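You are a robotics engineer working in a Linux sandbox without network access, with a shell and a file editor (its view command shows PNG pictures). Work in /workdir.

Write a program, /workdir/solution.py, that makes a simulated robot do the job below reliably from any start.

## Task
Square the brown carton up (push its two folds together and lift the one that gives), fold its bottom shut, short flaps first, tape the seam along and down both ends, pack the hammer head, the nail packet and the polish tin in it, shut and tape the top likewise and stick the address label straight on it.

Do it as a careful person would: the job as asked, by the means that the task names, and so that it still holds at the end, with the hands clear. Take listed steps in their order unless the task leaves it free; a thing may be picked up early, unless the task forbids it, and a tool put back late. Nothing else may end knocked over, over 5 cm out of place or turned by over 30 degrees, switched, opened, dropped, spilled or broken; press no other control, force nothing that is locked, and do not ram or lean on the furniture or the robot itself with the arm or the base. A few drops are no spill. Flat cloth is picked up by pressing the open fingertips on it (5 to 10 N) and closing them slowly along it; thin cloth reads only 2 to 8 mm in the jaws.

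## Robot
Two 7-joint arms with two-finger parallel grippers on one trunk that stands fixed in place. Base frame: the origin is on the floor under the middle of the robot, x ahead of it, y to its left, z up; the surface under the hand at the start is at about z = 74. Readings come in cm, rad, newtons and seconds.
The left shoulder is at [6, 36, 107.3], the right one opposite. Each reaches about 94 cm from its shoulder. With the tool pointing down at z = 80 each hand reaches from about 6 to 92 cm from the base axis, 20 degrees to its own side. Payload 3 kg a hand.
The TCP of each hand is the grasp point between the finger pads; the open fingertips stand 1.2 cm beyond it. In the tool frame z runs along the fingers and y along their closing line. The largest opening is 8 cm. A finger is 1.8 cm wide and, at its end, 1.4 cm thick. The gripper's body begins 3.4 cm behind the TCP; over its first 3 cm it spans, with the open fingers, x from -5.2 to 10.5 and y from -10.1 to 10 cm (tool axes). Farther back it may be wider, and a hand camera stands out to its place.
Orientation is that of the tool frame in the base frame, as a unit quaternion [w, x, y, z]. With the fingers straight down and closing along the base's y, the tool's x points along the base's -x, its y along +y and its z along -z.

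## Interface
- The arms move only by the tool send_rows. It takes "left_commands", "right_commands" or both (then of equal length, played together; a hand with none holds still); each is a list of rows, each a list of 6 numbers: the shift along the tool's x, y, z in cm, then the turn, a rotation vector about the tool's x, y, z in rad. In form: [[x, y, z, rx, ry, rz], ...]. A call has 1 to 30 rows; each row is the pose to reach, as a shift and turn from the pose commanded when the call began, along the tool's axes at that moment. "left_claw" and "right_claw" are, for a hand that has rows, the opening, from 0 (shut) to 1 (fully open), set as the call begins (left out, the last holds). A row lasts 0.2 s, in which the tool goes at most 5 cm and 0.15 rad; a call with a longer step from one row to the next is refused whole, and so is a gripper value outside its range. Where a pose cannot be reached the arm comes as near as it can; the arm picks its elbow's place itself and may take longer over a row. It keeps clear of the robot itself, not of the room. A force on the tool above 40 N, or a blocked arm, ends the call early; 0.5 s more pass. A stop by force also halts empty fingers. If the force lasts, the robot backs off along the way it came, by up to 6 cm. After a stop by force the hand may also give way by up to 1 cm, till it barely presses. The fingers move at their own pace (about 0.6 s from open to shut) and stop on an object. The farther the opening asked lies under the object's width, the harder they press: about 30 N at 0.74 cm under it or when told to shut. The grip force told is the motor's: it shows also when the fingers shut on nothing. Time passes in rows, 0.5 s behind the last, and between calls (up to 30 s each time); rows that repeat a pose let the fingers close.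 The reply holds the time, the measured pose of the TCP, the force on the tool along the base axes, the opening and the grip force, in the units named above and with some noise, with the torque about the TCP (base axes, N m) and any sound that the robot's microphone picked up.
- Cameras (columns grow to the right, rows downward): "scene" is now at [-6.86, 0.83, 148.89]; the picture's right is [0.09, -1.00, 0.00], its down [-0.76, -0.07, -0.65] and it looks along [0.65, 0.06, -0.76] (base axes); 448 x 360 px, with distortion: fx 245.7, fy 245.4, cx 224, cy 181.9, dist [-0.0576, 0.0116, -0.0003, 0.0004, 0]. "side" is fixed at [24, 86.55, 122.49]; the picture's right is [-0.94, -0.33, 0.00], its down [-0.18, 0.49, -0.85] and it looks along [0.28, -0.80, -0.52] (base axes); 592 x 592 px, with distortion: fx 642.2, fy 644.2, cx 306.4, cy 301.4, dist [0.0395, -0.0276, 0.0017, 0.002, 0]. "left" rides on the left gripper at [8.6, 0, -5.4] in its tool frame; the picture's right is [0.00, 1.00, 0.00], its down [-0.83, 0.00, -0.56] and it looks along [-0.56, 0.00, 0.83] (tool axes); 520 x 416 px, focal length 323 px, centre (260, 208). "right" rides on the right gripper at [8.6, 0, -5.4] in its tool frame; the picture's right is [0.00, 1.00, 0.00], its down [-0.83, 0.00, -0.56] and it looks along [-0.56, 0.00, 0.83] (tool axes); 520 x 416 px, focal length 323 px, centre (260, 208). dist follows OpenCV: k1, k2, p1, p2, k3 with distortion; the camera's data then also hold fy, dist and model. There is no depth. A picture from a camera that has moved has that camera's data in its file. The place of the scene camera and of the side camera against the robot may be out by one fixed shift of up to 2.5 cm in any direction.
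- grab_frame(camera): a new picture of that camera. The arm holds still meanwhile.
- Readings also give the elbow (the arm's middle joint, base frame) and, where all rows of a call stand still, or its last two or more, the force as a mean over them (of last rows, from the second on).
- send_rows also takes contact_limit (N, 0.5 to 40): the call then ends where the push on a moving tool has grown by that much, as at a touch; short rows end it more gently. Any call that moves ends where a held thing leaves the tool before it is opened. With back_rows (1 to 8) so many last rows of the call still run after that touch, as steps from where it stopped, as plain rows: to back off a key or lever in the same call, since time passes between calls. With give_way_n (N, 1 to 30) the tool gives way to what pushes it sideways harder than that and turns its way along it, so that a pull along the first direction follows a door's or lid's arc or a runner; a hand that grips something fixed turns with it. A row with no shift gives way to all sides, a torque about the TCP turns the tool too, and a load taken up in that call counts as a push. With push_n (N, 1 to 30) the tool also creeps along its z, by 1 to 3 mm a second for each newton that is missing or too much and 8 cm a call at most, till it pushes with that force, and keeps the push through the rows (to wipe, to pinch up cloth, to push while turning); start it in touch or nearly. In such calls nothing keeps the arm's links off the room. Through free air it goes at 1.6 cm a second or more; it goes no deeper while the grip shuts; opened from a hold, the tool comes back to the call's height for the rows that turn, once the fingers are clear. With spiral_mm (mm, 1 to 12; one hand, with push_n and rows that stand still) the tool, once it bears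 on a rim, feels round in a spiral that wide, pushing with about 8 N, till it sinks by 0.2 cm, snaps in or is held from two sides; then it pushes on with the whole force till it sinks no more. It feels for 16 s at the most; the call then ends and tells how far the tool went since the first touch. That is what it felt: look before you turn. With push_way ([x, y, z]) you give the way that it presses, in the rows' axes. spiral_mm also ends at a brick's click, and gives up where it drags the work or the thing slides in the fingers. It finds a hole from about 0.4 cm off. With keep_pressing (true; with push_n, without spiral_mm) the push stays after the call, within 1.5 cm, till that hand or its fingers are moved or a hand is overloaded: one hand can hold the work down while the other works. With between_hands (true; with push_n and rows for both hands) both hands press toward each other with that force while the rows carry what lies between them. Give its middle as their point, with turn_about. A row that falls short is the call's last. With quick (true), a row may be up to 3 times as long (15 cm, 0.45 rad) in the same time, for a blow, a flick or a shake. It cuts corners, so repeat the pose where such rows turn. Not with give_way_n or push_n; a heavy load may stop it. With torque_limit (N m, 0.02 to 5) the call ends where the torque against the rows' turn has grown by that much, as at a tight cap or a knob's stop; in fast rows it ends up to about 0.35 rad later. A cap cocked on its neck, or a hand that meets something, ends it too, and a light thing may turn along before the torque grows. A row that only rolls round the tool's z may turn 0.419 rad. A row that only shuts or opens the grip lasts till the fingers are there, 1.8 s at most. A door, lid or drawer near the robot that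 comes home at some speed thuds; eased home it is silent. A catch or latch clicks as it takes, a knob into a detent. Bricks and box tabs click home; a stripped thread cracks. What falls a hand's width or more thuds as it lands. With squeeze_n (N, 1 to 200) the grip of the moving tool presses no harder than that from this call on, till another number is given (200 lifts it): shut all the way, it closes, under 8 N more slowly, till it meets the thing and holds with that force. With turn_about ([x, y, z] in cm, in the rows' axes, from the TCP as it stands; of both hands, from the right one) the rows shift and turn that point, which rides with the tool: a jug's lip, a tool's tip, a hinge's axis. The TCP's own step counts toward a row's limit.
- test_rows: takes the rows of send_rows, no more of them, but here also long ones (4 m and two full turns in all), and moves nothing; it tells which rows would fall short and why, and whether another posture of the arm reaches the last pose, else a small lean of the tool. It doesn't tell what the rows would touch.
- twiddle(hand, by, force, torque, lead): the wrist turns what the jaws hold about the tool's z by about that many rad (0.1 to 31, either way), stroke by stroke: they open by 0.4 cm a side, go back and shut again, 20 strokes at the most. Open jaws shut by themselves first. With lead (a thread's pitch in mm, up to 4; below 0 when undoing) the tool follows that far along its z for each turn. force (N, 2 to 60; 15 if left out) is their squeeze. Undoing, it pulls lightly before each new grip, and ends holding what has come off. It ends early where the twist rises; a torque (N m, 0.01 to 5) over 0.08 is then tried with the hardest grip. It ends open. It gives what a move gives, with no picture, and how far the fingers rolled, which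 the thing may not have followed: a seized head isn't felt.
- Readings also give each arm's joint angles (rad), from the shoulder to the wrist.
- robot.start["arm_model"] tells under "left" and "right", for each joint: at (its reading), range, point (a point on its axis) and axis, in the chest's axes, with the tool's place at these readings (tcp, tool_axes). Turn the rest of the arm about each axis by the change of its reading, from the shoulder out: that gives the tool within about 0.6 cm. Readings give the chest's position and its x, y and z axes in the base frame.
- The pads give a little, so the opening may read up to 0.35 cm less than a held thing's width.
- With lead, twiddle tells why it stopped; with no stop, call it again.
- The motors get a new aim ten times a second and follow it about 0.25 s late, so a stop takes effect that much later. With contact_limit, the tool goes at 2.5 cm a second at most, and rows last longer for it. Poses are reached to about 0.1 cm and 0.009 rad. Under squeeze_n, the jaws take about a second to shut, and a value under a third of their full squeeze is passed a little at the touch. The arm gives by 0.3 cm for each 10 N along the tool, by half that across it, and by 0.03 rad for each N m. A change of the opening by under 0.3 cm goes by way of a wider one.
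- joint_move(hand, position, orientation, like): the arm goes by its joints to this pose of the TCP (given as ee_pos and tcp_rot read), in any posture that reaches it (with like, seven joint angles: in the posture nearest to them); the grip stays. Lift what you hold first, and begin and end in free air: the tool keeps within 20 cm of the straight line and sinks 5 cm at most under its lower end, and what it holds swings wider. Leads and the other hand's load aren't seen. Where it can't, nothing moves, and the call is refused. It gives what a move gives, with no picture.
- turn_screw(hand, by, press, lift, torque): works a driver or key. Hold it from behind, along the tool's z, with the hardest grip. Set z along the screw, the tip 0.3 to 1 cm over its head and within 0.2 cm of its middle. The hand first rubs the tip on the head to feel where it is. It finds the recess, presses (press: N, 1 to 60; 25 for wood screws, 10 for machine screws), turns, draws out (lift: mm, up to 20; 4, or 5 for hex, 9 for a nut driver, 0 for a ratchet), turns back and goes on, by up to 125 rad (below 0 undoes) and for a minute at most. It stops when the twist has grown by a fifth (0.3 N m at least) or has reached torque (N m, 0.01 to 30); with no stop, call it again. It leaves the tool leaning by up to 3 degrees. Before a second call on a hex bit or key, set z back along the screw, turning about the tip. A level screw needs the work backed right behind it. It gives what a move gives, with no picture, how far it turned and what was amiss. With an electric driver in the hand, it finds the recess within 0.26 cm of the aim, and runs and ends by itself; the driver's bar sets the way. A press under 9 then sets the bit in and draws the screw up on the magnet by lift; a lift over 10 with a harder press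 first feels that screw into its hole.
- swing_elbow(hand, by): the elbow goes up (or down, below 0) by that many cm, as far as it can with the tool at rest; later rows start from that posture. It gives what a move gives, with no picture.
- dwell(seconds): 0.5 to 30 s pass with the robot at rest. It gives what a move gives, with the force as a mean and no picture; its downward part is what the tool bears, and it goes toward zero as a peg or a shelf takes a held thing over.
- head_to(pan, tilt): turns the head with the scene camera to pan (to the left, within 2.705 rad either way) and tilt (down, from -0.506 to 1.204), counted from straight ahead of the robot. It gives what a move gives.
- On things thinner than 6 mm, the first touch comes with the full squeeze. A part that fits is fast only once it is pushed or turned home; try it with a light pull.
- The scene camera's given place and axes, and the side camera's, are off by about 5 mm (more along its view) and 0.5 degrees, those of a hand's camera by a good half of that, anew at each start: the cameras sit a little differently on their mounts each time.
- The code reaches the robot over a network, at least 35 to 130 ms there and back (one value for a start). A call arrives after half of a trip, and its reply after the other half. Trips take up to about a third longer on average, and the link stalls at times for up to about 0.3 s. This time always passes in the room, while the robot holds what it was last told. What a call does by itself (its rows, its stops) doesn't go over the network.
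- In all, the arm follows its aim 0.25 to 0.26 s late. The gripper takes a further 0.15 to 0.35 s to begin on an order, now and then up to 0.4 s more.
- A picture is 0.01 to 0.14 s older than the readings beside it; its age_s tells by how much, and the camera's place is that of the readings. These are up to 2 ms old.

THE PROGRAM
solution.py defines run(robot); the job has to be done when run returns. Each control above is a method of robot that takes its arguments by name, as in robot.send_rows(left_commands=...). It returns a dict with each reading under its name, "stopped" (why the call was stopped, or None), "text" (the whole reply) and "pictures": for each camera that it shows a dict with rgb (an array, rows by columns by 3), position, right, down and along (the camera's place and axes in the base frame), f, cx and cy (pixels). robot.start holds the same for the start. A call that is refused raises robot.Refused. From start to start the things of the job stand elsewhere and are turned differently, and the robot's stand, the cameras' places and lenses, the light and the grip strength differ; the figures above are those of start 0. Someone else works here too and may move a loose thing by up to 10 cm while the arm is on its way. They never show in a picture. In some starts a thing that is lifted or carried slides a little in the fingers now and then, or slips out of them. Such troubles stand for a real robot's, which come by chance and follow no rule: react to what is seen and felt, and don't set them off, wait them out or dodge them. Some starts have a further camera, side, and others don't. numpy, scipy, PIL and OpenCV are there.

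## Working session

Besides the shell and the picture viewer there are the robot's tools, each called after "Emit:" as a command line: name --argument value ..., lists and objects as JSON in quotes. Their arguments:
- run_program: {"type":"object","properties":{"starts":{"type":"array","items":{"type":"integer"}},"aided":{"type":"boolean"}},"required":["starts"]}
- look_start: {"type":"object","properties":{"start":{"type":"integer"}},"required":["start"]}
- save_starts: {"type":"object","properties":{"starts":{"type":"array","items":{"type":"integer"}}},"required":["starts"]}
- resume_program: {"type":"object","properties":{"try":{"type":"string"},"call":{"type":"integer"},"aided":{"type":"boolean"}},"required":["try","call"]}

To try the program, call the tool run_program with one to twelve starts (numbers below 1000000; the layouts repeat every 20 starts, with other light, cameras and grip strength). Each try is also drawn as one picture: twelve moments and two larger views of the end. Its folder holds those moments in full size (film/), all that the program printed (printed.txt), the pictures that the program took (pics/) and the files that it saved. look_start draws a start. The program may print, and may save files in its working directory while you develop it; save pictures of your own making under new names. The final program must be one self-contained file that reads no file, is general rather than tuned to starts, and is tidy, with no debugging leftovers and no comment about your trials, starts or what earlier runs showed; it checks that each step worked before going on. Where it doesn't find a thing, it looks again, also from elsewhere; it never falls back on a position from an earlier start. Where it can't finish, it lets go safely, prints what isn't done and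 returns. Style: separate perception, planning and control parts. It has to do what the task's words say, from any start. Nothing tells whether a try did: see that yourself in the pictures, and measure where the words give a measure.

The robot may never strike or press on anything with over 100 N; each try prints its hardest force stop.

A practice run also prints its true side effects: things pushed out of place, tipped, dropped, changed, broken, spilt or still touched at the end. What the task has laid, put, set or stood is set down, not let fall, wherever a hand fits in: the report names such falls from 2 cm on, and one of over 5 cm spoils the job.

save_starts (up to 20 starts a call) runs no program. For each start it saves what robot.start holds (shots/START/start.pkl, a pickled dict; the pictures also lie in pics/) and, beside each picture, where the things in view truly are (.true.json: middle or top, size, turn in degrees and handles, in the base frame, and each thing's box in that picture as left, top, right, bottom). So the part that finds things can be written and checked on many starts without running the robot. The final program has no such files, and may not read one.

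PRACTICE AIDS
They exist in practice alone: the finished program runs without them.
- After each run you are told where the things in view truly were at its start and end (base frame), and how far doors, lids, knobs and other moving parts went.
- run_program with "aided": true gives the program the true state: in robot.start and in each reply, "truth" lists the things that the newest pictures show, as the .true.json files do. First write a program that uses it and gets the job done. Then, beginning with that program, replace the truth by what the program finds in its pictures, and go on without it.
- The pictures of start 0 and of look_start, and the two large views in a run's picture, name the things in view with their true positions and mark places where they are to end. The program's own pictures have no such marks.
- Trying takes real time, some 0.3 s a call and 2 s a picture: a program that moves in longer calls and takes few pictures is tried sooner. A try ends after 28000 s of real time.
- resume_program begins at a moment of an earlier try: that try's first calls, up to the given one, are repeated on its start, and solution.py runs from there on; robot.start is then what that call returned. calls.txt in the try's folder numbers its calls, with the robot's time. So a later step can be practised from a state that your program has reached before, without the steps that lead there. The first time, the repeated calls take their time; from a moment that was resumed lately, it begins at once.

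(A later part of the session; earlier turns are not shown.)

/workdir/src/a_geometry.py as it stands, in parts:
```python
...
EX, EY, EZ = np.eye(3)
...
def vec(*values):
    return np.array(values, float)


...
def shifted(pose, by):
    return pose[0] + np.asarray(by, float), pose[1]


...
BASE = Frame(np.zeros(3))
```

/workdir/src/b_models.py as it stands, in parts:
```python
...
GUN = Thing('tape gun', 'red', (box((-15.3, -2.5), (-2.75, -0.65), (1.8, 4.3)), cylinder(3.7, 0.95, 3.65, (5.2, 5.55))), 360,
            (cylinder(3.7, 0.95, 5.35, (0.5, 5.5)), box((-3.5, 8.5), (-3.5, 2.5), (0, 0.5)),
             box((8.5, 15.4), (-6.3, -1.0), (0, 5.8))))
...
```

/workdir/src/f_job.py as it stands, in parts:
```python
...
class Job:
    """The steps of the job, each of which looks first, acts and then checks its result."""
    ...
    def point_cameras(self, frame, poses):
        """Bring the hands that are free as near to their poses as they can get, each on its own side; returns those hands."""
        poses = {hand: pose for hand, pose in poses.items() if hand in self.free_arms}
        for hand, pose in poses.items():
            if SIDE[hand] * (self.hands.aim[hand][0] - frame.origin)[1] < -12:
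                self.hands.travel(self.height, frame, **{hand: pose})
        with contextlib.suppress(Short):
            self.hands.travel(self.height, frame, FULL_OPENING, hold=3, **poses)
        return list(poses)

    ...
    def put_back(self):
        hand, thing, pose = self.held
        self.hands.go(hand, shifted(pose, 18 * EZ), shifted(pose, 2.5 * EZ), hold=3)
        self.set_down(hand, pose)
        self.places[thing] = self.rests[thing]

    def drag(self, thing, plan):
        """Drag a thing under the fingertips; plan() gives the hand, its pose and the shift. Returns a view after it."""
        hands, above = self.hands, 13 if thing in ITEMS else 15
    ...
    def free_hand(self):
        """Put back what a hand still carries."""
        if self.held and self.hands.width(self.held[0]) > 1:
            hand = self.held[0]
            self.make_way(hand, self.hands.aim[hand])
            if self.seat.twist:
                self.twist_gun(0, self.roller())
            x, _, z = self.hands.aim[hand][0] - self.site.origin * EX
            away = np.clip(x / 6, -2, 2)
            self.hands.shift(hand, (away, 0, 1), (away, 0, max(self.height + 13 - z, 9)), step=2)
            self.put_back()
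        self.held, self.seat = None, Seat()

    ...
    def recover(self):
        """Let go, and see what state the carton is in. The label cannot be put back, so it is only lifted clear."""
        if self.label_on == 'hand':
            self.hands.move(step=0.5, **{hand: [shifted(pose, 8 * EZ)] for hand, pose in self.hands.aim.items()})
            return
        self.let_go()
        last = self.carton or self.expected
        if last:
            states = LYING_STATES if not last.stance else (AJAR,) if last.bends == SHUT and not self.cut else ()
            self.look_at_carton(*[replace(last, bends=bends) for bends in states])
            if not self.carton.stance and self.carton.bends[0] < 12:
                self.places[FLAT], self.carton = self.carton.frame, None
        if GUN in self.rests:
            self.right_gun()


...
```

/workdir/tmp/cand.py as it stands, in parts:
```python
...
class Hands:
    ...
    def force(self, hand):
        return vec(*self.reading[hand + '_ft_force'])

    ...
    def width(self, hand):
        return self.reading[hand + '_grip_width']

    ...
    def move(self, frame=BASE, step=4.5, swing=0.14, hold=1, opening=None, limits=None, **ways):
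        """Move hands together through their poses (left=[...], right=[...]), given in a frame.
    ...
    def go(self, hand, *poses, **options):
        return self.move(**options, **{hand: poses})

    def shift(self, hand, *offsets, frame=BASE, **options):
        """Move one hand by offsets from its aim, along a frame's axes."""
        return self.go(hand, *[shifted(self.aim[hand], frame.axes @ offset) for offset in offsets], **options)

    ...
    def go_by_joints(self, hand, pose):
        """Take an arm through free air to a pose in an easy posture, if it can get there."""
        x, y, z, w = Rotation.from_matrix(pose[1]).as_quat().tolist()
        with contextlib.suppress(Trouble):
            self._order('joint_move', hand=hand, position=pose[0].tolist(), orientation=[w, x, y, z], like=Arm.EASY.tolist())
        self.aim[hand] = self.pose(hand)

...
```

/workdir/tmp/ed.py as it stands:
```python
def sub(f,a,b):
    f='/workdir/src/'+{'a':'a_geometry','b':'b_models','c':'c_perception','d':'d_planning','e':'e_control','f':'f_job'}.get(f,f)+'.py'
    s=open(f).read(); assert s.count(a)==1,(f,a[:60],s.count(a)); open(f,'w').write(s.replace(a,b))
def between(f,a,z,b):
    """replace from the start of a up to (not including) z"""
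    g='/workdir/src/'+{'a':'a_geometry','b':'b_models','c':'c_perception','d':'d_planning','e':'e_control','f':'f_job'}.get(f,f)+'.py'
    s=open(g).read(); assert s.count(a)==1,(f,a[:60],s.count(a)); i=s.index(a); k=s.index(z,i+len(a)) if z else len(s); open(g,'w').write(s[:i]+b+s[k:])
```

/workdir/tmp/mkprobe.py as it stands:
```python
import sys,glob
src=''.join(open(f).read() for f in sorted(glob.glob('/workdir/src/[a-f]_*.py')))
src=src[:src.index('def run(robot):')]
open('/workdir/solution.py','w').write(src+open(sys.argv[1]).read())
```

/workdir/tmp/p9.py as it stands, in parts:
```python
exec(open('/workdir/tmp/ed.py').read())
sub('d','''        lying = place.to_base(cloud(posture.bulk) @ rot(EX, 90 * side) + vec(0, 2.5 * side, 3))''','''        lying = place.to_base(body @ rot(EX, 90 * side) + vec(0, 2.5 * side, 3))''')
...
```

View /workdir/runs/105_start367/film.png

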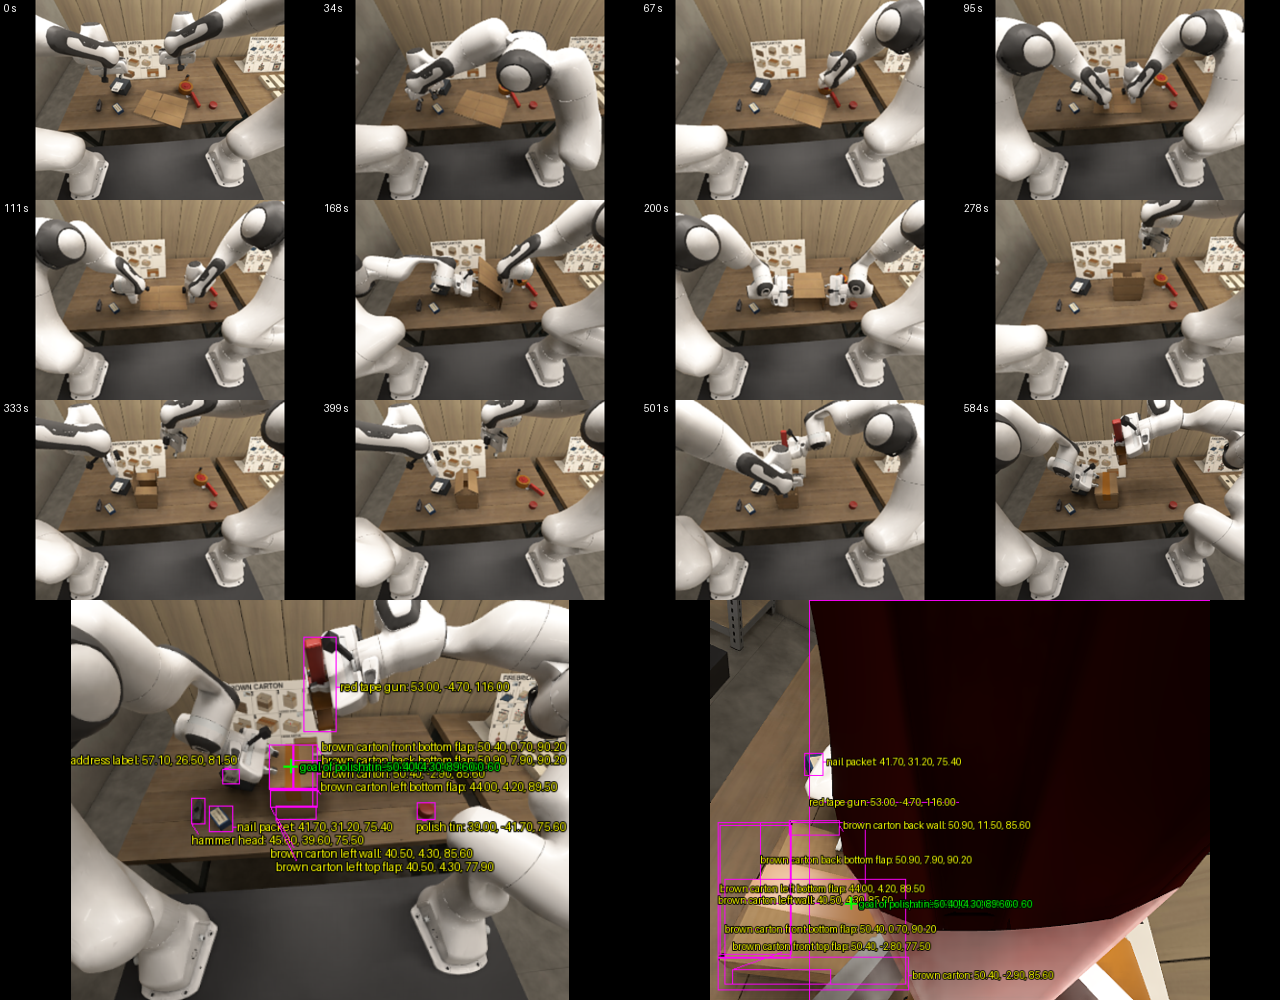

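```bash
cd /workdir; sed -n '112,231p' runs/105_start367/calls.txt | awk '{printf "%s %s %s;", $1,$2,substr($4,1,4)}'; echo; ls runs/105_start367/pics | grep png | tail -60 | tr '\n' ' '; ls runs/105_start367/film runs/105_start367
```

```text
112 314.8 send;113 318.1 send;114 320.1 send;115 326.1 send;116 327.8 send;117 332.6 send;118 333.4 join;119 333.4 grab;120 333.5 grab;121 339.5 send;122 341.2 send;123 346.0 send;124 347.3 send;125 357.9 dwel;126 359.4 send;127 363.0 send;128 366.6 send;129 370.1 send;130 371.7 send;131 373.1 send;132 376.2 send;133 377.0 join;134 377.1 grab;135 382.2 send;136 382.2 grab;137 383.9 send;138 386.5 send;139 388.6 send;140 392.3 send;141 394.0 send;142 398.6 send;143 399.4 join;144 399.4 grab;145 399.5 grab;146 406.4 send;147 406.5 grab;148 406.6 grab;149 408.3 send;150 408.4 grab;151 408.5 grab;152 411.4 send;153 411.5 grab;154 411.5 grab;155 414.5 send;156 414.6 grab;157 414.6 grab;158 418.2 send;159 418.2 grab;160 418.3 grab;161 420.7 send;162 420.7 grab;163 420.8 grab;164 423.8 send;165 423.8 grab;166 423.9 grab;167 431.9 send;168 433.7 send;169 438.4 send;170 439.8 send;171 450.4 dwel;172 451.9 send;173 455.5 send;174 459.0 send;175 462.6 send;176 464.2 send;177 465.5 send;178 468.7 send;179 468.7 grab;180 473.2 send;181 473.3 grab;182 474.8 send;183 477.4 send;184 479.3 send;185 482.9 send;186 485.8 send;187 486.9 swin;188 493.5 send;189 494.8 send;190 497.3 send;191 499.0 send;192 501.2 send;193 503.3 send;194 505.5 send;195 507.0 send;196 510.6 send;197 512.4 send;198 514.1 send;199 516.3 send;200 518.4 send;201 524.0 send;202 525.5 send;203 531.9 send;204 538.5 send;205 539.8 send;206 546.5 send;207 547.9 send;208 549.7 send;209 551.5 send;210 553.2 send;211 554.8 send;212 556.4 send;213 557.9 send;214 560.3 send;215 562.6 send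;216 566.5 send;217 568.9 send;218 570.5 send;219 573.6 send;220 574.8 send;221 575.5 send;222 576.5 send;223 577.3 send;224 578.2 send;225 579.0 send;226 580.1 send;227 580.9 send;228 581.9 send;229 582.6 send;230 583.6 send;231 584.3 send;
000_left.png 000_right.png 000_scene.png 000_side.png 002_left.png 003_right.png 005_left.png 006_right.png 009_left.png 010_right.png 012_left.png 013_right.png 017_right.png 029_right.png 032_right.png 042_right.png 045_left.png 046_right.png 055_left.png 056_right.png 060_left.png 061_right.png 086_left.png 087_right.png 099_left.png 100_right.png 115_left.png 116_right.png 120_right.png 130_right.png 134_left.png 135_right.png 146_left.png 147_right.png 163_right.png 165_right.png 174_left.png 175_right.png 177_left.png 178_right.png 180_left.png 181_right.png 183_left.png 184_right.png 186_left.png 187_right.png 189_left.png 190_right.png 193_left.png 194_right.png 196_left.png 197_right.png 211_right.png 213_right.png runs/105_start367:
calls.txt
film
film.png
pics
printed.txt
solution.py

runs/105_start367/film:
00_0s.png
01_34s.png
02_67s.png
03_95s.png
04_111s.png
05_168s.png
06_200s.png
07_278s.png
08_333s.png
09_399s.png
10_501s.png
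11_584s.png
```

```bash
cd /workdir; cat > solution.py <<'E'
def run(robot):
    for l in robot.start['text'].split('\n'):
        if l.startswith(('right_ee','right_joint','right_elbow','right_tcp','left_ft_f','stopped')) or 'reach' in l: print(l[:200])
E
```

```text
(no output)
```

Emit:
resume_program --try "105_start367" --call 179

```text
start 367: the program ran to its end; ended at 469 s after 0 calls; force stops 0; side effects: order carton back bottom is still touched; order carton front bottom is still touched; picture: runs/106_start367/film.png
truly, at the start (base frame, cm): brown carton middle [44.4, 1.1, 74.2], turned -115.0 degrees; hammer head middle [45.6, 39.6, 75.5], turned 4.0 degrees; brown carton inside top [40.8, 2.8, 81.3], turned -115.0 degrees; nail packet middle [41.4, 25.5, 75.4], turned -142.0 degrees; polish tin middle [39.0, -41.7, 75.6], turned 47.0 degrees; address label middle [57.1, 26.5, 81.5], turned -110.0 degrees; label feeder middle [60.6, 25.2, 77.7], turned -110.0 degrees; brown carton back top flap middle [45.8, -15.0, 75.1], turned to 0.0 degrees (shut 90.0, open 0.0); red tape gun middle [52.4, -26.6, 76.9], turned 10.0 degrees; brown carton back wall middle [38.5, -11.6, 75.1], turned to 178.0 degrees (shut 90.0, open 0.0); brown carton front top flap middle [51.8, -2.3, 74.2], turned to 0.0 degrees (shut 90.0, open 0.0); brown carton left top flap middle [52.7, 0.6, 74.8], turned to 0.0 degrees (shut 90.0, open 0.0); brown carton left bottom flap middle [38.7, 7.1, 74.8], turned to 0.0 degrees (shut 90.0, open 0.0); brown carton left wall middle [45.7, 3.8, 74.8], turned to 2.0 degrees (shut 90.0, open 0.0); brown carton front bottom flap middle [37.0, 4.6, 74.2], turned to 0.0 degrees (shut 90.0, open 0.0); brown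 carton back bottom flap middle [31.1, -8.1, 75.1], turned to 0.0 degrees (shut 90.0, open 0.0)
truly, at the end (base frame, cm): brown carton middle [50.3, -2.9, 85.6], turned 0.0 degrees; hammer head middle [45.6, 39.6, 75.5], turned 4.0 degrees; brown carton inside top [50.3, 4.3, 89.6], turned 0.0 degrees; nail packet middle [41.7, 31.2, 75.4], turned -142.0 degrees; polish tin middle [39.0, -41.7, 75.6], turned 47.0 degrees; address label middle [57.1, 26.5, 81.5], turned -110.0 degrees; brown carton left bottom flap middle [43.9, 4.1, 89.5], turned to 95.3 degrees (shut 90.0, open 0.0); brown carton left wall middle [40.4, 4.3, 85.6], turned to 87.6 degrees (shut 90.0, open 0.0); brown carton front bottom flap middle [50.3, 0.7, 90.2], turned to 90.5 degrees (shut 90.0, open 0.0); brown carton back bottom flap middle [50.8, 7.9, 90.2], turned to 90.5 degrees (shut 90.0, open 0.0); brown carton back wall middle [50.8, 11.4, 85.6], turned to 92.4 degrees (shut 90.0, open 0.0); brown carton right bottom flap middle [57.2, 4.4, 89.4], turned to 96.4 degrees (shut 90.0, open 0.0); brown carton left top flap middle [40.4, 4.3, 77.9], turned to 0.0 degrees (shut 90.0, open 0.0); brown carton front top flap middle [50.3, -2.9, 77.5], turned to 1.0 degrees (shut 90.0, open 0.0); brown carton back top flap middle [50.8, 11.4, 77.5], turned to 0.6 degrees (shut 90.0, open 0.0); brown carton right wall middle [60.7, 4.3, 85.6], turned to 87.6 degrees (shut 90.0, open 0.0)
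truly, parts that move: brown carton back top flap turns from 90 (shut) to 0 (open) degrees: 0 at the start, -0.2 to 1.4 on the way, 0.6 at the end; brown carton back wall turns from 90 (shut) to 0 (open) degrees: 178 at the start, 45 to 178 on the way, 92.4 at the end; brown carton front top flap turns from 90 (shut) to 0 (open) degrees: 0 at the start, -0.1 to 1.3 on the way, 1 at the end; brown carton left top flap turns from 90 (shut) to 0 (open) degrees: 0 at the start, 0 to 0 on the way, 0 at the end; brown carton left bottom flap turns from 90 (shut) to 0 (open) degrees: 0 at the start, 0 to 157.2 on the way, 95.3 at the end; brown carton left wall turns from 90 (shut) to 0 (open) degrees: 2 at the start, 2 to 135 on the way, 87.6 at the end; brown carton front bottom flap turns from 90 (shut) to 0 (open) degrees: 0 at the start, 0 to 90.5 on the way, 90.5 at the end; brown carton back bottom flap turns from 90 (shut) to 0 (open) degrees: 0 at the start, -0.3 to 90.5 on the way, 90.5 at the end
```

Emit:
resume_program --try "105_start367" --call 184

```text
start 367: the program ran to its end; ended at 479 s after 0 calls; force stops 0; side effects: order carton back bottom is still touched; order carton front bottom is still touched; order gun is still touched; picture: runs/107_start367/film.png
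truly, at the start (base frame, cm): brown carton middle [44.4, 1.1, 74.2], turned -115.0 degrees; hammer head middle [45.6, 39.6, 75.5], turned 4.0 degrees; brown carton inside top [40.8, 2.8, 81.3], turned -115.0 degrees; nail packet middle [41.4, 25.5, 75.4], turned -142.0 degrees; polish tin middle [39.0, -41.7, 75.6], turned 47.0 degrees; address label middle [57.1, 26.5, 81.5], turned -110.0 degrees; label feeder middle [60.6, 25.2, 77.7], turned -110.0 degrees; brown carton back top flap middle [45.8, -15.0, 75.1], turned to 0.0 degrees (shut 90.0, open 0.0); red tape gun middle [52.4, -26.6, 76.9], turned 10.0 degrees; brown carton back wall middle [38.5, -11.6, 75.1], turned to 178.0 degrees (shut 90.0, open 0.0); brown carton front top flap middle [51.8, -2.3, 74.2], turned to 0.0 degrees (shut 90.0, open 0.0); brown carton left top flap middle [52.7, 0.6, 74.8], turned to 0.0 degrees (shut 90.0, open 0.0); brown carton left bottom flap middle [38.7, 7.1, 74.8], turned to 0.0 degrees (shut 90.0, open 0.0); brown carton left wall middle [45.7, 3.8, 74.8], turned to 2.0 degrees (shut 90.0, open 0.0); brown carton front bottom flap middle [37.0, 4.6, 74.2], turned to 0.0 degrees (shut 90.0, open 0.0); brown carton back bottom flap middle [31.1, -8.1, 75.1], turned to 0.0 degrees (shut 90.0, open 0.0)
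truly, at the end (base frame, cm): brown carton middle [50.3, -2.9, 85.6], turned 0.0 degrees; hammer head middle [45.6, 39.6, 75.5], turned 4.0 degrees; brown carton inside top [50.3, 4.3, 89.6], turned 0.0 degrees; nail packet middle [41.7, 31.2, 75.4], turned -142.0 degrees; polish tin middle [39.0, -41.7, 75.6], turned 47.0 degrees; address label middle [57.1, 26.5, 81.5], turned -110.0 degrees; brown carton left bottom flap middle [43.9, 4.2, 89.5], turned to 95.3 degrees (shut 90.0, open 0.0); red tape gun middle [59.2, -43.2, 76.9], turned 30.0 degrees; brown carton left wall middle [40.4, 4.3, 85.6], turned to 87.6 degrees (shut 90.0, open 0.0); brown carton front bottom flap middle [50.3, 0.7, 90.2], turned to 90.5 degrees (shut 90.0, open 0.0); brown carton back bottom flap middle [50.8, 7.9, 90.2], turned to 90.5 degrees (shut 90.0, open 0.0); brown carton back wall middle [50.8, 11.5, 85.6], turned to 92.4 degrees (shut 90.0, open 0.0); brown carton right bottom flap middle [57.2, 4.4, 89.4], turned to 96.4 degrees (shut 90.0, open 0.0); brown carton left top flap middle [40.4, 4.3, 77.9], turned to 0.0 degrees (shut 90.0, open 0.0); brown carton front top flap middle [50.3, -2.8, 77.5], turned to 0.7 degrees (shut 90.0, open 0.0); brown carton back top flap middle [50.8, 11.4, 77.5], turned to 0.8 degrees (shut 90.0, open 0.0)
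truly, parts that move: brown carton back top flap turns from 90 (shut) to 0 (open) degrees: 0 at the start, 0 to 0.8 on the way, 0.8 at the end; brown carton back wall turns from 90 (shut) to 0 (open) degrees: 178 at the start, 92.4 to 178 on the way, 92.4 at the end; brown carton front top flap turns from 90 (shut) to 0 (open) degrees: 0 at the start, 0 to 1.1 on the way, 0.7 at the end; brown carton left top flap turns from 90 (shut) to 0 (open) degrees: 0 at the start, 0 to 0 on the way, 0 at the end; brown carton left bottom flap turns from 90 (shut) to 0 (open) degrees: 0 at the start, 0 to 95.3 on the way, 95.3 at the end; brown carton left wall turns from 90 (shut) to 0 (open) degrees: 2 at the start, 2 to 87.6 on the way, 87.6 at the end; brown carton front bottom flap turns from 90 (shut) to 0 (open) degrees: 0 at the start, 0 to 90.5 on the way, 90.5 at the end; brown carton back bottom flap turns from 90 (shut) to 0 (open) degrees: 0 at the start, 0 to 90.5 on the way, 90.5 at the end
left_ft_force: [-2.4, -0.4, 15.0]
right_ee_pos: [56.76, -46.67, 75.98]
right_tcp_rot: [0.11, -0.261, 0.959, 0.029]
right_joint angles: [-0.438, 0.541, 0.241, 2.367, 0.403, 0.089, -1.169]
right_elbow: [27.83, -43.79, 130.41]
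```

Emit:
resume_program --try "105_start367" --call 187

```text
start 367: the program ran to its end; ended at 487 s after 0 calls; force stops 0; side effects: order carton back bottom is still touched; order carton front bottom is still touched; order gun is still touched; picture: runs/108_start367/film.png
truly, at the start (base frame, cm): brown carton middle [44.4, 1.1, 74.2], turned -115.0 degrees; hammer head middle [45.6, 39.6, 75.5], turned 4.0 degrees; brown carton inside top [40.8, 2.8, 81.3], turned -115.0 degrees; nail packet middle [41.4, 25.5, 75.4], turned -142.0 degrees; polish tin middle [39.0, -41.7, 75.6], turned 47.0 degrees; address label middle [57.1, 26.5, 81.5], turned -110.0 degrees; label feeder middle [60.6, 25.2, 77.7], turned -110.0 degrees; brown carton back top flap middle [45.8, -15.0, 75.1], turned to 0.0 degrees (shut 90.0, open 0.0); red tape gun middle [52.4, -26.6, 76.9], turned 10.0 degrees; brown carton back wall middle [38.5, -11.6, 75.1], turned to 178.0 degrees (shut 90.0, open 0.0); brown carton front top flap middle [51.8, -2.3, 74.2], turned to 0.0 degrees (shut 90.0, open 0.0); brown carton left top flap middle [52.7, 0.6, 74.8], turned to 0.0 degrees (shut 90.0, open 0.0); brown carton left bottom flap middle [38.7, 7.1, 74.8], turned to 0.0 degrees (shut 90.0, open 0.0); brown carton left wall middle [45.7, 3.8, 74.8], turned to 2.0 degrees (shut 90.0, open 0.0); brown carton front bottom flap middle [37.0, 4.6, 74.2], turned to 0.0 degrees (shut 90.0, open 0.0); brown carton back bottom flap middle [31.1, -8.1, 75.1], turned to 0.0 degrees (shut 90.0, open 0.0)
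truly, at the end (base frame, cm): brown carton middle [50.3, -2.9, 85.6], turned 0.0 degrees; hammer head middle [45.6, 39.6, 75.5], turned 4.0 degrees; brown carton inside top [50.3, 4.3, 89.6], turned 0.0 degrees; nail packet middle [41.7, 31.2, 75.4], turned -142.0 degrees; polish tin middle [39.0, -41.7, 75.6], turned 47.0 degrees; address label middle [57.1, 26.5, 81.5], turned -110.0 degrees; brown carton left bottom flap middle [43.9, 4.1, 89.5], turned to 95.3 degrees (shut 90.0, open 0.0); red tape gun middle [52.2, -26.4, 104.4], turned 10.0 degrees; brown carton left wall middle [40.4, 4.3, 85.6], turned to 87.6 degrees (shut 90.0, open 0.0); brown carton front bottom flap middle [50.3, 0.7, 90.2], turned to 90.5 degrees (shut 90.0, open 0.0); brown carton back bottom flap middle [50.8, 7.9, 90.2], turned to 90.5 degrees (shut 90.0, open 0.0); brown carton back wall middle [50.8, 11.5, 85.6], turned to 92.4 degrees (shut 90.0, open 0.0); brown carton right bottom flap middle [57.2, 4.4, 89.4], turned to 96.4 degrees (shut 90.0, open 0.0); brown carton left top flap middle [40.4, 4.3, 77.9], turned to 0.0 degrees (shut 90.0, open 0.0); brown carton front top flap middle [50.3, -2.9, 77.5], turned to 0.9 degrees (shut 90.0, open 0.0); brown carton back top flap middle [50.8, 11.4, 77.5], turned to 0.6 degrees (shut 90.0, open 0.0)
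truly, parts that move: brown carton back top flap turns from 90 (shut) to 0 (open) degrees: 0 at the start, 0 to 0.8 on the way, 0.6 at the end; brown carton back wall turns from 90 (shut) to 0 (open) degrees: 178 at the start, 92.4 to 178 on the way, 92.4 at the end; brown carton front top flap turns from 90 (shut) to 0 (open) degrees: 0 at the start, 0 to 0.9 on the way, 0.9 at the end; brown carton left top flap turns from 90 (shut) to 0 (open) degrees: 0 at the start, 0 to 0 on the way, 0 at the end; brown carton left bottom flap turns from 90 (shut) to 0 (open) degrees: 0 at the start, 0 to 95.3 on the way, 95.3 at the end; brown carton left wall turns from 90 (shut) to 0 (open) degrees: 2 at the start, 2 to 87.6 on the way, 87.6 at the end; brown carton front bottom flap turns from 90 (shut) to 0 (open) degrees: 0 at the start, 0 to 90.5 on the way, 90.5 at the end; brown carton back bottom flap turns from 90 (shut) to 0 (open) degrees: 0 at the start, 0 to 90.5 on the way, 90.5 at the end
left_ft_force: [-3.2, -0.7, 15.3]
right_ee_pos: [48.65, -28.83, 103.4]
right_tcp_rot: [0.117, -0.087, 0.989, 0.01]
right_joint angles: [-0.099, -0.422, 0.274, 2.665, 0.187, 0.656, -0.145]
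right_elbow: [0.49, -33.05, 139.4]
right hand out of reach, approached as far as the arm can: row 1
```

Emit:
resume_program --try "105_start367" --call 215

```text
start 367: the program ran to its end; ended at 563 s after 0 calls; force stops 0; side effects: order carton back bottom is still touched; order gun is still touched; picture: runs/109_start367/film.png
truly, at the start (base frame, cm): brown carton middle [44.4, 1.1, 74.2], turned -115.0 degrees; hammer head middle [45.6, 39.6, 75.5], turned 4.0 degrees; brown carton inside top [40.8, 2.8, 81.3], turned -115.0 degrees; nail packet middle [41.4, 25.5, 75.4], turned -142.0 degrees; polish tin middle [39.0, -41.7, 75.6], turned 47.0 degrees; address label middle [57.1, 26.5, 81.5], turned -110.0 degrees; label feeder middle [60.6, 25.2, 77.7], turned -110.0 degrees; brown carton back top flap middle [45.8, -15.0, 75.1], turned to 0.0 degrees (shut 90.0, open 0.0); red tape gun middle [52.4, -26.6, 76.9], turned 10.0 degrees; brown carton back wall middle [38.5, -11.6, 75.1], turned to 178.0 degrees (shut 90.0, open 0.0); brown carton front top flap middle [51.8, -2.3, 74.2], turned to 0.0 degrees (shut 90.0, open 0.0); brown carton left top flap middle [52.7, 0.6, 74.8], turned to 0.0 degrees (shut 90.0, open 0.0); brown carton left bottom flap middle [38.7, 7.1, 74.8], turned to 0.0 degrees (shut 90.0, open 0.0); brown carton left wall middle [45.7, 3.8, 74.8], turned to 2.0 degrees (shut 90.0, open 0.0); brown carton front bottom flap middle [37.0, 4.6, 74.2], turned to 0.0 degrees (shut 90.0, open 0.0); brown carton back bottom flap middle [31.1, -8.1, 75.1], turned to 0.0 degrees (shut 90.0, open 0.0)
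truly, at the end (base frame, cm): brown carton middle [50.4, -2.9, 85.6], turned 0.0 degrees; hammer head middle [45.6, 39.6, 75.5], turned 4.0 degrees; brown carton inside top [50.4, 4.3, 89.6], turned 0.0 degrees; nail packet middle [41.7, 31.2, 75.4], turned -142.0 degrees; polish tin middle [39.0, -41.7, 75.6], turned 47.0 degrees; address label middle [57.1, 26.5, 81.5], turned -110.0 degrees; brown carton back bottom flap middle [50.9, 7.9, 90.2], turned to 90.5 degrees (shut 90.0, open 0.0); brown carton back wall middle [50.9, 11.5, 85.6], turned to 92.4 degrees (shut 90.0, open 0.0); red tape gun middle [28.2, 4.6, 96.0], turned -2.0 degrees; brown carton right bottom flap middle [57.3, 4.5, 89.4], turned to 96.4 degrees (shut 90.0, open 0.0); brown carton left bottom flap middle [44.0, 4.1, 89.5], turned to 95.2 degrees (shut 90.0, open 0.0); brown carton front bottom flap middle [50.4, 0.7, 90.2], turned to 90.4 degrees (shut 90.0, open 0.0); brown carton right wall middle [60.9, 4.4, 85.6], turned to 87.6 degrees (shut 90.0, open 0.0); brown carton left wall middle [40.5, 4.3, 85.6], turned to 87.6 degrees (shut 90.0, open 0.0); brown carton back top flap middle [50.9, 11.4, 77.5], turned to 0.8 degrees (shut 90.0, open 0.0); brown carton right top flap middle [60.8, 4.3, 77.9], turned to -0.0 degrees (shut 90.0, open 0.0)
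truly, parts that move: brown carton back top flap turns from 90 (shut) to 0 (open) degrees: 0 at the start, 0 to 1.2 on the way, 0.8 at the end; brown carton back wall turns from 90 (shut) to 0 (open) degrees: 178 at the start, 92.4 to 178 on the way, 92.4 at the end; brown carton front top flap turns from 90 (shut) to 0 (open) degrees: 0 at the start, 0 to 0.9 on the way, 0.7 at the end; brown carton left top flap turns from 90 (shut) to 0 (open) degrees: 0 at the start, 0 to 0 on the way, 0 at the end; brown carton left bottom flap turns from 90 (shut) to 0 (open) degrees: 0 at the start, 0 to 95.3 on the way, 95.2 at the end; brown carton left wall turns from 90 (shut) to 0 (open) degrees: 2 at the start, 2 to 87.6 on the way, 87.6 at the end; brown carton front bottom flap turns from 90 (shut) to 0 (open) degrees: 0 at the start, 0 to 90.5 on the way, 90.4 at the end; brown carton back bottom flap turns from 90 (shut) to 0 (open) degrees: 0 at the start, 0 to 90.5 on the way, 90.5 at the end
left_ft_force: [0.1, -0.3, 16.9]
right_ee_pos: [23.91, 5.67, 95.99]
right_tcp_rot: [-0.052, 0.233, 0.7, 0.673]
right_joint angles: [1.899, -0.169, -0.874, 2.89, 2.829, 1.098, -1.189]
right_elbow: [12.03, -33.79, 139.41]
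```

Emit:
resume_program --try "105_start367" --call 217

```text
start 367: the program ran to its end; ended at 569 s after 0 calls; force stops 0; side effects: order carton back bottom is still touched; order gun is still touched; picture: runs/110_start367/film.png
truly, at the start (base frame, cm): brown carton middle [44.4, 1.1, 74.2], turned -115.0 degrees; hammer head middle [45.6, 39.6, 75.5], turned 4.0 degrees; brown carton inside top [40.8, 2.8, 81.3], turned -115.0 degrees; nail packet middle [41.4, 25.5, 75.4], turned -142.0 degrees; polish tin middle [39.0, -41.7, 75.6], turned 47.0 degrees; address label middle [57.1, 26.5, 81.5], turned -110.0 degrees; label feeder middle [60.6, 25.2, 77.7], turned -110.0 degrees; brown carton back top flap middle [45.8, -15.0, 75.1], turned to 0.0 degrees (shut 90.0, open 0.0); red tape gun middle [52.4, -26.6, 76.9], turned 10.0 degrees; brown carton back wall middle [38.5, -11.6, 75.1], turned to 178.0 degrees (shut 90.0, open 0.0); brown carton front top flap middle [51.8, -2.3, 74.2], turned to 0.0 degrees (shut 90.0, open 0.0); brown carton left top flap middle [52.7, 0.6, 74.8], turned to 0.0 degrees (shut 90.0, open 0.0); brown carton left bottom flap middle [38.7, 7.1, 74.8], turned to 0.0 degrees (shut 90.0, open 0.0); brown carton left wall middle [45.7, 3.8, 74.8], turned to 2.0 degrees (shut 90.0, open 0.0); brown carton front bottom flap middle [37.0, 4.6, 74.2], turned to 0.0 degrees (shut 90.0, open 0.0); brown carton back bottom flap middle [31.1, -8.1, 75.1], turned to 0.0 degrees (shut 90.0, open 0.0)
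truly, at the end (base frame, cm): brown carton middle [50.4, -2.9, 85.6], turned 0.0 degrees; hammer head middle [45.6, 39.6, 75.5], turned 4.0 degrees; brown carton inside top [50.4, 4.3, 89.6], turned 0.0 degrees; nail packet middle [41.7, 31.2, 75.4], turned -142.0 degrees; polish tin middle [39.0, -41.7, 75.6], turned 47.0 degrees; address label middle [57.1, 26.5, 81.5], turned -110.0 degrees; brown carton back bottom flap middle [50.9, 7.9, 90.2], turned to 90.5 degrees (shut 90.0, open 0.0); brown carton back wall middle [50.9, 11.5, 85.6], turned to 92.4 degrees (shut 90.0, open 0.0); red tape gun middle [33.2, 4.3, 100.2], turned -2.0 degrees; brown carton right bottom flap middle [57.3, 4.5, 89.4], turned to 96.4 degrees (shut 90.0, open 0.0); brown carton left bottom flap middle [44.0, 4.1, 89.5], turned to 95.2 degrees (shut 90.0, open 0.0); brown carton front bottom flap middle [50.4, 0.7, 90.2], turned to 90.4 degrees (shut 90.0, open 0.0); brown carton right wall middle [60.9, 4.4, 85.6], turned to 87.6 degrees (shut 90.0, open 0.0); brown carton left wall middle [40.5, 4.3, 85.6], turned to 87.6 degrees (shut 90.0, open 0.0); brown carton back top flap middle [50.9, 11.4, 77.5], turned to 0.9 degrees (shut 90.0, open 0.0); brown carton right top flap middle [60.9, 4.3, 77.9], turned to -0.0 degrees (shut 90.0, open 0.0)
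truly, parts that move: brown carton back top flap turns from 90 (shut) to 0 (open) degrees: 0 at the start, 0 to 0.9 on the way, 0.9 at the end; brown carton back wall turns from 90 (shut) to 0 (open) degrees: 178 at the start, 92.4 to 178 on the way, 92.4 at the end; brown carton front top flap turns from 90 (shut) to 0 (open) degrees: 0 at the start, 0 to 0 on the way, 0 at the end; brown carton left top flap turns from 90 (shut) to 0 (open) degrees: 0 at the start, 0 to 0 on the way, 0 at the end; brown carton left bottom flap turns from 90 (shut) to 0 (open) degrees: 0 at the start, 0 to 95.2 on the way, 95.2 at the end; brown carton left wall turns from 90 (shut) to 0 (open) degrees: 2 at the start, 2 to 87.6 on the way, 87.6 at the end; brown carton front bottom flap turns from 90 (shut) to 0 (open) degrees: 0 at the start, 0 to 90.4 on the way, 90.4 at the end; brown carton back bottom flap turns from 90 (shut) to 0 (open) degrees: 0 at the start, 0 to 90.5 on the way, 90.5 at the end
left_ft_force: [-0.1, 0.1, 17.1]
right_ee_pos: [29.26, 5.43, 101.87]
right_tcp_rot: [-0.19, 0.363, 0.672, 0.617]
right_joint angles: [1.874, -0.428, -0.974, 2.74, 2.587, 0.674, -0.766]
right_elbow: [15.23, -42.29, 138.11]
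```

```bash
cd /workdir; grep " s6 " runs/098_start313/log.txt | sed -e 's/ F\[[^]]*\]//g; s/ T[0-9.]* / /g; s/L\[[^]]*\] w[0-9.]*//' | cut -c1-110 | sed -n 30,56p; grep -n "def taping_keys" -A12 src/d_planning.py
```

```text
151 s6 send p   R[11.5 0.8 35.7] w2.18 q[0.4 0.3 0.2 1.9 1.5 1.1 0.9] e[22.1 -28.1 134.7]  
152 s6 send p   R[9.3 0.8 35.7] w2.18 q[0.4 0.3 0.2 1.9 1.5 1.1 0.9] e[20.5 -28.8 135.4]  ['heard: rip']
153 s6 send p   R[6.8 0.8 35.7] w2.18 q[0.4 0.2 0.3 2. 1.6 1.1 0.9] e[18.8 -28.9 136.6]  ['heard: rip']
154 s6 send    R[6.8 0.8 35.7] w2.18 q[0.4 0.2 0.3 2. 1.6 1.1 0.9] e[18.8 -28.9 136.6]  
155 s6 send p   R[6.8 0.8 35.7] w2.18 q[0.4 0.2 0.3 2. 1.6 1.1 0.9] e[18.8 -28.9 136.6]  
156 s6 send p   R[-5.9 0.7 35.5] w2.18 q[0.4 -0.1 0.3 2.5 1.8 1.1 0.5] e[ 8.1 -32.2 139.8]  ['heard: rip, rip,
157 s6 send p   R[-20.1  0.8 31.8] w2.18 q[0.5 -0.5 0.4 2.9 2.3 1. -0.2] e[-2.9 -37.2 138.7]  ['heard: rip, ri
158 s6 send p   R[-20.2  0.8 31.8] w2.18 q[0.5 -0.5 0.4 2.9 2.3 1. -0.2] e[-2.9 -37.2 138.7]  
159 s6 send    R[-27.8  0.7 24.9] w2.18 LIM[1.2 -0.4 -0.1 3.  2.6 1.1 -1. ]  
160 s6 send    R[-27.9  0.7 24.8] w2.18 LIM[1.2 -0.4 -0.1 3.  2.6 1.1 -1. ]  
161 s6 send c   R[-26.9  0.8 24.9] w2.18 LIM[1.2 -0.3 -0.1 3.  2.6 1.1 -1. ] stopped in row 6 (right hand): th
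162 s6 send    R[-26.8  0.7 24.7] w2.18 LIM[1.2 -0.3 -0.1 3.  2.5 1.1 -1. ]  
163 s6 send    R[-26.8  0.7 25.4] w2.18 LIM[1.2 -0.4 -0.1 3.  2.5 1. -1. ]  
164 s6 send    R[-26.7  0.7 25.4] w2.18 LIM[1.2 -0.4 -0.1 3.  2.5 1. -1. ]  
165 s6 send    R[-26.7  0.8 23.6] w2.18 LIM[1.2 -0.3 -0.1 3.  2.6 1.1 -1. ]  ['heard: rip']
166 s6 send    R[-26.7  0.7 23.6] w2.18 LIM[1.2 -0.3 -0.1 3.  2.5 1.1 -1. ]  
167 s6 send    R[-26.7  0.7 21.9] w2.18 LIM[1.2 -0.2 -0.2 3.  2.6 1.2 -1. ]  ['heard: rip']
168 s6 send    R[-26.7  0.7 21.9] w2.18 LIM[1.2 -0.2 -0.2 3.  2.6 1.2 -1. ]  
169 s6 send    R[-26.6  0.7 22. ] w2.18 LIM[1.2 -0.2 -0.2 3.  2.5 1.2 -1. ]  
170 s6 send    R[-23.9  0.6 25.8] w2.18 q[1.2 -0.3 -0.2 2.9 2.4 1. -0.7] e[ 6.5 -39.2 139.6]  ['heard: rip']
171 s6 send    R[-21.5  0.7 27.9] w2.19 q[1.2 -0.4 -0.2 2.9 2.3 0.9 -0.4] e[ 6.1 -40. 139.7]  
172 s6 send    R[-20.4  0.7 28.5] w2.19 q[1.2 -0.4 -0.2 2.8 2.2 0.9 -0.3] e[ 6.5 -39.9 139.6]  ['heard: snap']
173 s6 send    R[1. -3.3 38.2] w2.18 q[1.1 -0.1 -0.5 2.3 1.6 1.1 0.6] e[12.1 -33.2 139.2]  
174 s6 send    R[-9.7 -37.1  4.3] w2.18 q[-0.1 0.3 0.4 2.8 0.5 -0.3 -0.4] e[23.6 -33.9 134.6]  
175 s6 send c   R[-9.5 -37.  2.1] w2.18 q[-0.1 0.4 0.4 2.8 0.5 -0.4 -0.4] e[26.5 -34.9 133. ] stopped in row 8
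176 s6 send    R[-9.5 -37.  2.1] w3.19 q[-0.1 0.4 0.3 2.8 0.5 -0.3 -0.4] e[26.1 -34.4 132.9]  
177 s6 send    R[-9.4 -37.  16.1] w3.19 q[0.6 -0.2 -0.5 2.9 -0.4 0.2 0.3] e[ 8.5 -39.2 139.8]  
247:def taping_keys(stance):
248-    """The roller's way in outline, as (x, z, tilt, y): in from the right, to the far end, over the top, to the near end, out."""
249-    x, top, low = END + ROLLER_RADIUS, stance.top, leg_end(stance)
250-    return [(3, top + 4, -10, -26), (x + 1.2, top + 4, FAR_TILT, -12), (x + 1.2, top + 2, FAR_TILT), (x + 1.2, low, FAR_TILT),
251-            (x, top + 1, TOP_TILT), (5, top + 1, TOP_TILT), (-END, top + 1, EDGE_TILT),
252-            (-x - 0.8, top, NEAR_TILT), (-x, low, NEAR_TILT), (-x - 1, low, -35),
253-            (-x - 2.5, low, -35), (-x - 2.5, top + 3, -30), (4, top + 4, -20, -4)]
254-
255-
256-def cutting_key(wall, z, tilt):
257-    """The gun tipped up on the near wall, with whichever of roller and blade is foremost on it."""
258-    return wall - max(ROLLER_RADIUS, 2.55 * cos(tilt) + 1.05 * sin(tilt)), z, tilt
259-
```

```bash
cd /workdir; python - <<'E'
exec(open('/workdir/tmp/ed.py').read())
sub('f',"""        self.hands.go(hand, shifted(pose, 18 * EZ), shifted(pose, 2.5 * EZ), hold=3)
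        self.set_down""","""        try:
            self.hands.go(hand, shifted(pose, 18 * EZ), shifted(pose, 2.5 * EZ), hold=3)
        except Short:       # the shoulder has wound itself up
            self.hands.go_by_joints(hand, shifted(pose, 36 * EZ))
            self.hands.go(hand, shifted(pose, 18 * EZ), shifted(pose, 2.5 * EZ), step=2, hold=3)
        self.set_down""")
sub('f',"""            self.hands.shift(hand, (away, 0, 1), (away, 0, max(self.height + 13 - z, 9)), step=2)
""","""            with contextlib.suppress(Short):
                self.hands.shift(hand, (away, 0, 1), (away, 0, max(self.height + 13 - z, 9)), step=2)
""")
sub('f',"""            self.hands.move(step=0.5, **{hand: [shifted(pose, 8 * EZ)] for hand, pose in self.hands.aim.items()})
""","""            with contextlib.suppress(Short):
                self.hands.move(step=0.5, **{hand: [shifted(pose, 8 * EZ)] for hand, pose in self.hands.aim.items()})
""")
E
cat > tmp/pr1.py <<'E'
def run(robot):
    job = Job(robot); h = job.hands
    order = h._order
    def logged(control, **a):
        try: order(control, **a)
        except Trouble as t:
            print(control, t); raise
        print(control, np.round(h.pose('right')[0],1), np.round(h.reading['right_joint angles'],2), np.round(h.force('right'),1), np.round(h.force('left'),1), h.width('right'), h.reading['time_s'], h.reading['stopped'])
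    h._order = logged
    pose = vec(48.65,-28.83,76.15), Rotation.from_quat([-0.087,0.989,0.01,0.117]).as_matrix()
    job.held = 'right', GUN, pose; job.rests[GUN] = BASE
    job.put_back()
E
python tmp/mkprobe.py tmp/pr1.py
```

```text
(no output)
```

Emit:
resume_program --try "105_start367" --call 219

```text
start 367: the program crashed; ended at 577 s after 5 calls; force stops 0; side effects: order carton back bottom is still touched; order gun is still touched; picture: runs/111_start367/film.png
truly, at the start (base frame, cm): brown carton middle [44.4, 1.1, 74.2], turned -115.0 degrees; hammer head middle [45.6, 39.6, 75.5], turned 4.0 degrees; brown carton inside top [40.8, 2.8, 81.3], turned -115.0 degrees; nail packet middle [41.4, 25.5, 75.4], turned -142.0 degrees; polish tin middle [39.0, -41.7, 75.6], turned 47.0 degrees; address label middle [57.1, 26.5, 81.5], turned -110.0 degrees; label feeder middle [60.6, 25.2, 77.7], turned -110.0 degrees; brown carton back top flap middle [45.8, -15.0, 75.1], turned to 0.0 degrees (shut 90.0, open 0.0); red tape gun middle [52.4, -26.6, 76.9], turned 10.0 degrees; brown carton back wall middle [38.5, -11.6, 75.1], turned to 178.0 degrees (shut 90.0, open 0.0); brown carton front top flap middle [51.8, -2.3, 74.2], turned to 0.0 degrees (shut 90.0, open 0.0); brown carton left top flap middle [52.7, 0.6, 74.8], turned to 0.0 degrees (shut 90.0, open 0.0); brown carton left bottom flap middle [38.7, 7.1, 74.8], turned to 0.0 degrees (shut 90.0, open 0.0); brown carton left wall middle [45.7, 3.8, 74.8], turned to 2.0 degrees (shut 90.0, open 0.0); brown carton front bottom flap middle [37.0, 4.6, 74.2], turned to 0.0 degrees (shut 90.0, open 0.0); brown carton back bottom flap middle [31.1, -8.1, 75.1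], turned to 0.0 degrees (shut 90.0, open 0.0)
truly, at the end (base frame, cm): brown carton middle [50.4, -2.9, 85.6], turned 0.0 degrees; hammer head middle [45.6, 39.6, 75.5], turned 4.0 degrees; brown carton inside top [50.4, 4.3, 89.6], turned 0.0 degrees; nail packet middle [41.7, 31.2, 75.4], turned -142.0 degrees; polish tin middle [39.0, -41.7, 75.6], turned 47.0 degrees; address label middle [57.1, 26.5, 81.5], turned -110.0 degrees; brown carton back bottom flap middle [50.9, 7.9, 90.2], turned to 90.5 degrees (shut 90.0, open 0.0); brown carton back wall middle [50.9, 11.5, 85.6], turned to 92.4 degrees (shut 90.0, open 0.0); red tape gun middle [54.4, -4.5, 106.9], turned -15.0 degrees; brown carton right bottom flap middle [57.3, 4.5, 89.4], turned to 96.4 degrees (shut 90.0, open 0.0); brown carton left bottom flap middle [44.0, 4.1, 89.5], turned to 95.2 degrees (shut 90.0, open 0.0); brown carton front bottom flap middle [50.4, 0.7, 90.2], turned to 90.4 degrees (shut 90.0, open 0.0); brown carton right wall middle [60.9, 4.4, 85.6], turned to 87.6 degrees (shut 90.0, open 0.0); brown carton left wall middle [40.5, 4.3, 85.6], turned to 87.6 degrees (shut 90.0, open 0.0); brown carton back top flap middle [50.9, 11.4, 77.5], turned to 0.8 degrees (shut 90.0, open 0.0); brown carton right top flap middle [60.9, 4.3, 77.9], turned to -0.0 degrees (shut 90.0, open 0.0)
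truly, parts that move: brown carton back top flap turns from 90 (shut) to 0 (open) degrees: 0 at the start, 0 to 0.9 on the way, 0.8 at the end; brown carton back wall turns from 90 (shut) to 0 (open) degrees: 178 at the start, 92.4 to 178 on the way, 92.4 at the end; brown carton front top flap turns from 90 (shut) to 0 (open) degrees: 0 at the start, 0 to 0 on the way, 0 at the end; brown carton left top flap turns from 90 (shut) to 0 (open) degrees: 0 at the start, 0 to 0 on the way, 0 at the end; brown carton left bottom flap turns from 90 (shut) to 0 (open) degrees: 0 at the start, 0 to 95.2 on the way, 95.2 at the end; brown carton left wall turns from 90 (shut) to 0 (open) degrees: 2 at the start, 2 to 87.6 on the way, 87.6 at the end; brown carton front bottom flap turns from 90 (shut) to 0 (open) degrees: 0 at the start, 0 to 90.4 on the way, 90.4 at the end; brown carton back bottom flap turns from 90 (shut) to 0 (open) degrees: 0 at the start, 0 to 90.5 on the way, 90.5 at the end
send_rows [ 51.3  -2.5 110.1] [ 2.37 -1.2  -1.49  1.82  2.85 -0.57 -1.48] [ 0.2 -1.1 -3.8] [-3.   1.5 17.6] 2.21 574.8 None
send_rows [ 51.1  -2.8 109.8] [ 2.36 -1.2  -1.49  1.84  2.84 -0.56 -1.48] [ 0.3  0.4 -3.7] [-1.2 -0.2 17.7] 2.21 575.5 None
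joint_move a move was refused (it found no way there; nothing moved)
send_rows [ 51.   -3.1 109.7] [ 2.36 -1.2  -1.48  1.84  2.84 -0.57 -1.48] [-0.3  0.3 -4. ] [-1.7 -0.2 17.5] 2.21 576.4 None
send_rows [ 51.   -3.3 109.4] [ 2.35 -1.19 -1.49  1.85  2.83 -0.57 -1.48] [ 1.1 -0.7 -3.9] [-2.   0.7 17.8] 2.21 577.1 None
Traceback (most recent call last):
  File "solution.py", line 1737, in put_back
    self.hands.go(hand, shifted(pose, 18 * EZ), shifted(pose, 2.5 * EZ), hold=3)
    ~~~~~~~~~~~~~^^^^^^^^^^^^^^^^^^^^^^^^^^^^^^^^^^^^^^^^^^^^^^^^^^^^^^^^^^^^^^^
  File "solution.py", line 1433, in go
    return self.move(**options, **{hand: poses})
           ~~~~~~~~~^^^^^^^^^^^^^^^^^^^^^^^^^^^^
  File "solution.py", line 1427, in move
    raise Short('an arm fell short')
<run_path>.Short: an arm fell short

During handling of the above exception, another exception occurred:

Traceback (most recent call last):
  File "solution.py", line 2331, in run
    job.put_back()
    ~~~~~~~~~~~~^^
  File "solution.py", line 1740, in put_back
    self.hands.go(hand, shifted(pose, 18 * EZ), shifted(pose, 2.5 * EZ), step=2, hold=3)
    ~~~~~~~~~~~~~^^^^^^^^^^^^^^^^^^^^^^^^^^^^^^^^^^^^^^^^^^^^^^^^^^^^^^^^^^^^^^^^^^^^^^^
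  File "solution.py", line 1433, in go
    return self.move(**options, **{hand: poses})
           ~~~~~~~~~^^^^^^^^^^^^^^^^^^^^^^^^^^^^
  File "solution.py", line 1427, in move
    raise Short('an arm fell short')
<run_path>.Short: an arm fell short
```

```bash
cd /workdir; for s in 366 378; do awk '{printf "%s %s %s;", $1,$2,substr($4,1,2)}' runs/105_start$s/calls.txt > tmp/c$s.txt; done; python - <<'E'
for s,a,b in ((366,100,150),(378,280,345)):
    L=open(f'/workdir/tmp/c{s}.txt').read().split(';'); print(s,';'.join(L[a:b]))
E
ls runs/105_start366/film runs/105_start378/film | tr '\n' ' '
```

```text
366 101 276.8 dw;102 279.6 se;103 281.3 se;104 285.7 se;105 285.8 gr;106 285.8 gr;107 302.7 se;108 302.7 gr;109 304.2 se;110 305.7 se;111 310.9 se;112 311.0 gr;113 311.0 gr;114 325.4 se;115 325.5 gr;116 327.4 se;117 329.4 se;118 331.4 se;119 333.0 se;120 335.1 se;121 336.7 se;122 339.2 se;123 339.3 gr;124 343.2 se;125 343.3 gr;126 343.4 gr;127 348.6 se;128 351.0 se;129 354.3 se;130 356.3 se;131 362.3 se;132 364.2 se;133 369.0 se;134 370.3 jo;135 370.4 gr;136 370.5 gr;137 375.6 se;138 377.4 se;139 382.2 se;140 383.5 se;141 394.1 dw;142 395.6 se;143 399.2 se;144 402.8 se;145 406.3 se;146 407.9 se;147 409.4 se;148 412.0 se;149 412.0 gr;150 417.1 se
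378 281 818.6 se;282 819.6 sw;283 826.3 se;284 827.7 se;285 829.9 se;286 831.8 se;287 834.1 se;288 836.3 se;289 838.6 se;290 842.2 se;291 844.1 se;292 846.0 se;293 848.2 se;294 850.5 se;295 856.1 se;296 857.8 se;297 864.3 se;298 871.0 se;299 872.4 se;300 879.1 se;301 880.5 se;302 882.5 se;303 884.2 se;304 886.1 se;305 887.8 se;306 889.4 se;307 891.9 se;308 894.3 se;309 898.2 se;310 900.6 se;311 902.3 se;312 905.6 se;313 910.5 se;314 912.6 se;315 916.7 se;316 919.4 se;317 921.7 se;318 923.6 se;319 925.2 se;320 927.6 se;321 934.1 se;322 934.2 gr;323 934.4 gr;324 939.9 se;325 940.1 gr;326 940.2 gr;327 942.1 se;328 942.3 gr;329 942.6 gr;330 945.7 se;331 945.8 gr;332 946.0 gr;333 949.0 se;334 949.2 gr;335 949.4 gr;336 953.0 se;337 953.2 gr;338 953.4 gr;339 955.9 se;340 956.0 gr;341 956.1 gr;342 959.2 se;343 959.4 gr;344 959.5 gr;345 966.3 se
runs/105_start366/film: 00_0s.png 01_43s.png 02_89s.png 03_115s.png 04_148s.png 05_222s.png 06_343s.png 07_427s.png 08_533s.png 09_660s.png 10_926s.png 11_1063s.png  runs/105_start378/film: 00_0s.png 01_35s.png 02_86s.png 03_111s.png 04_189s.png 05_243s.png 06_347s.png 07_431s.png 08_594s.png 09_743s.png 10_970s.png 11_1046s.png 
```

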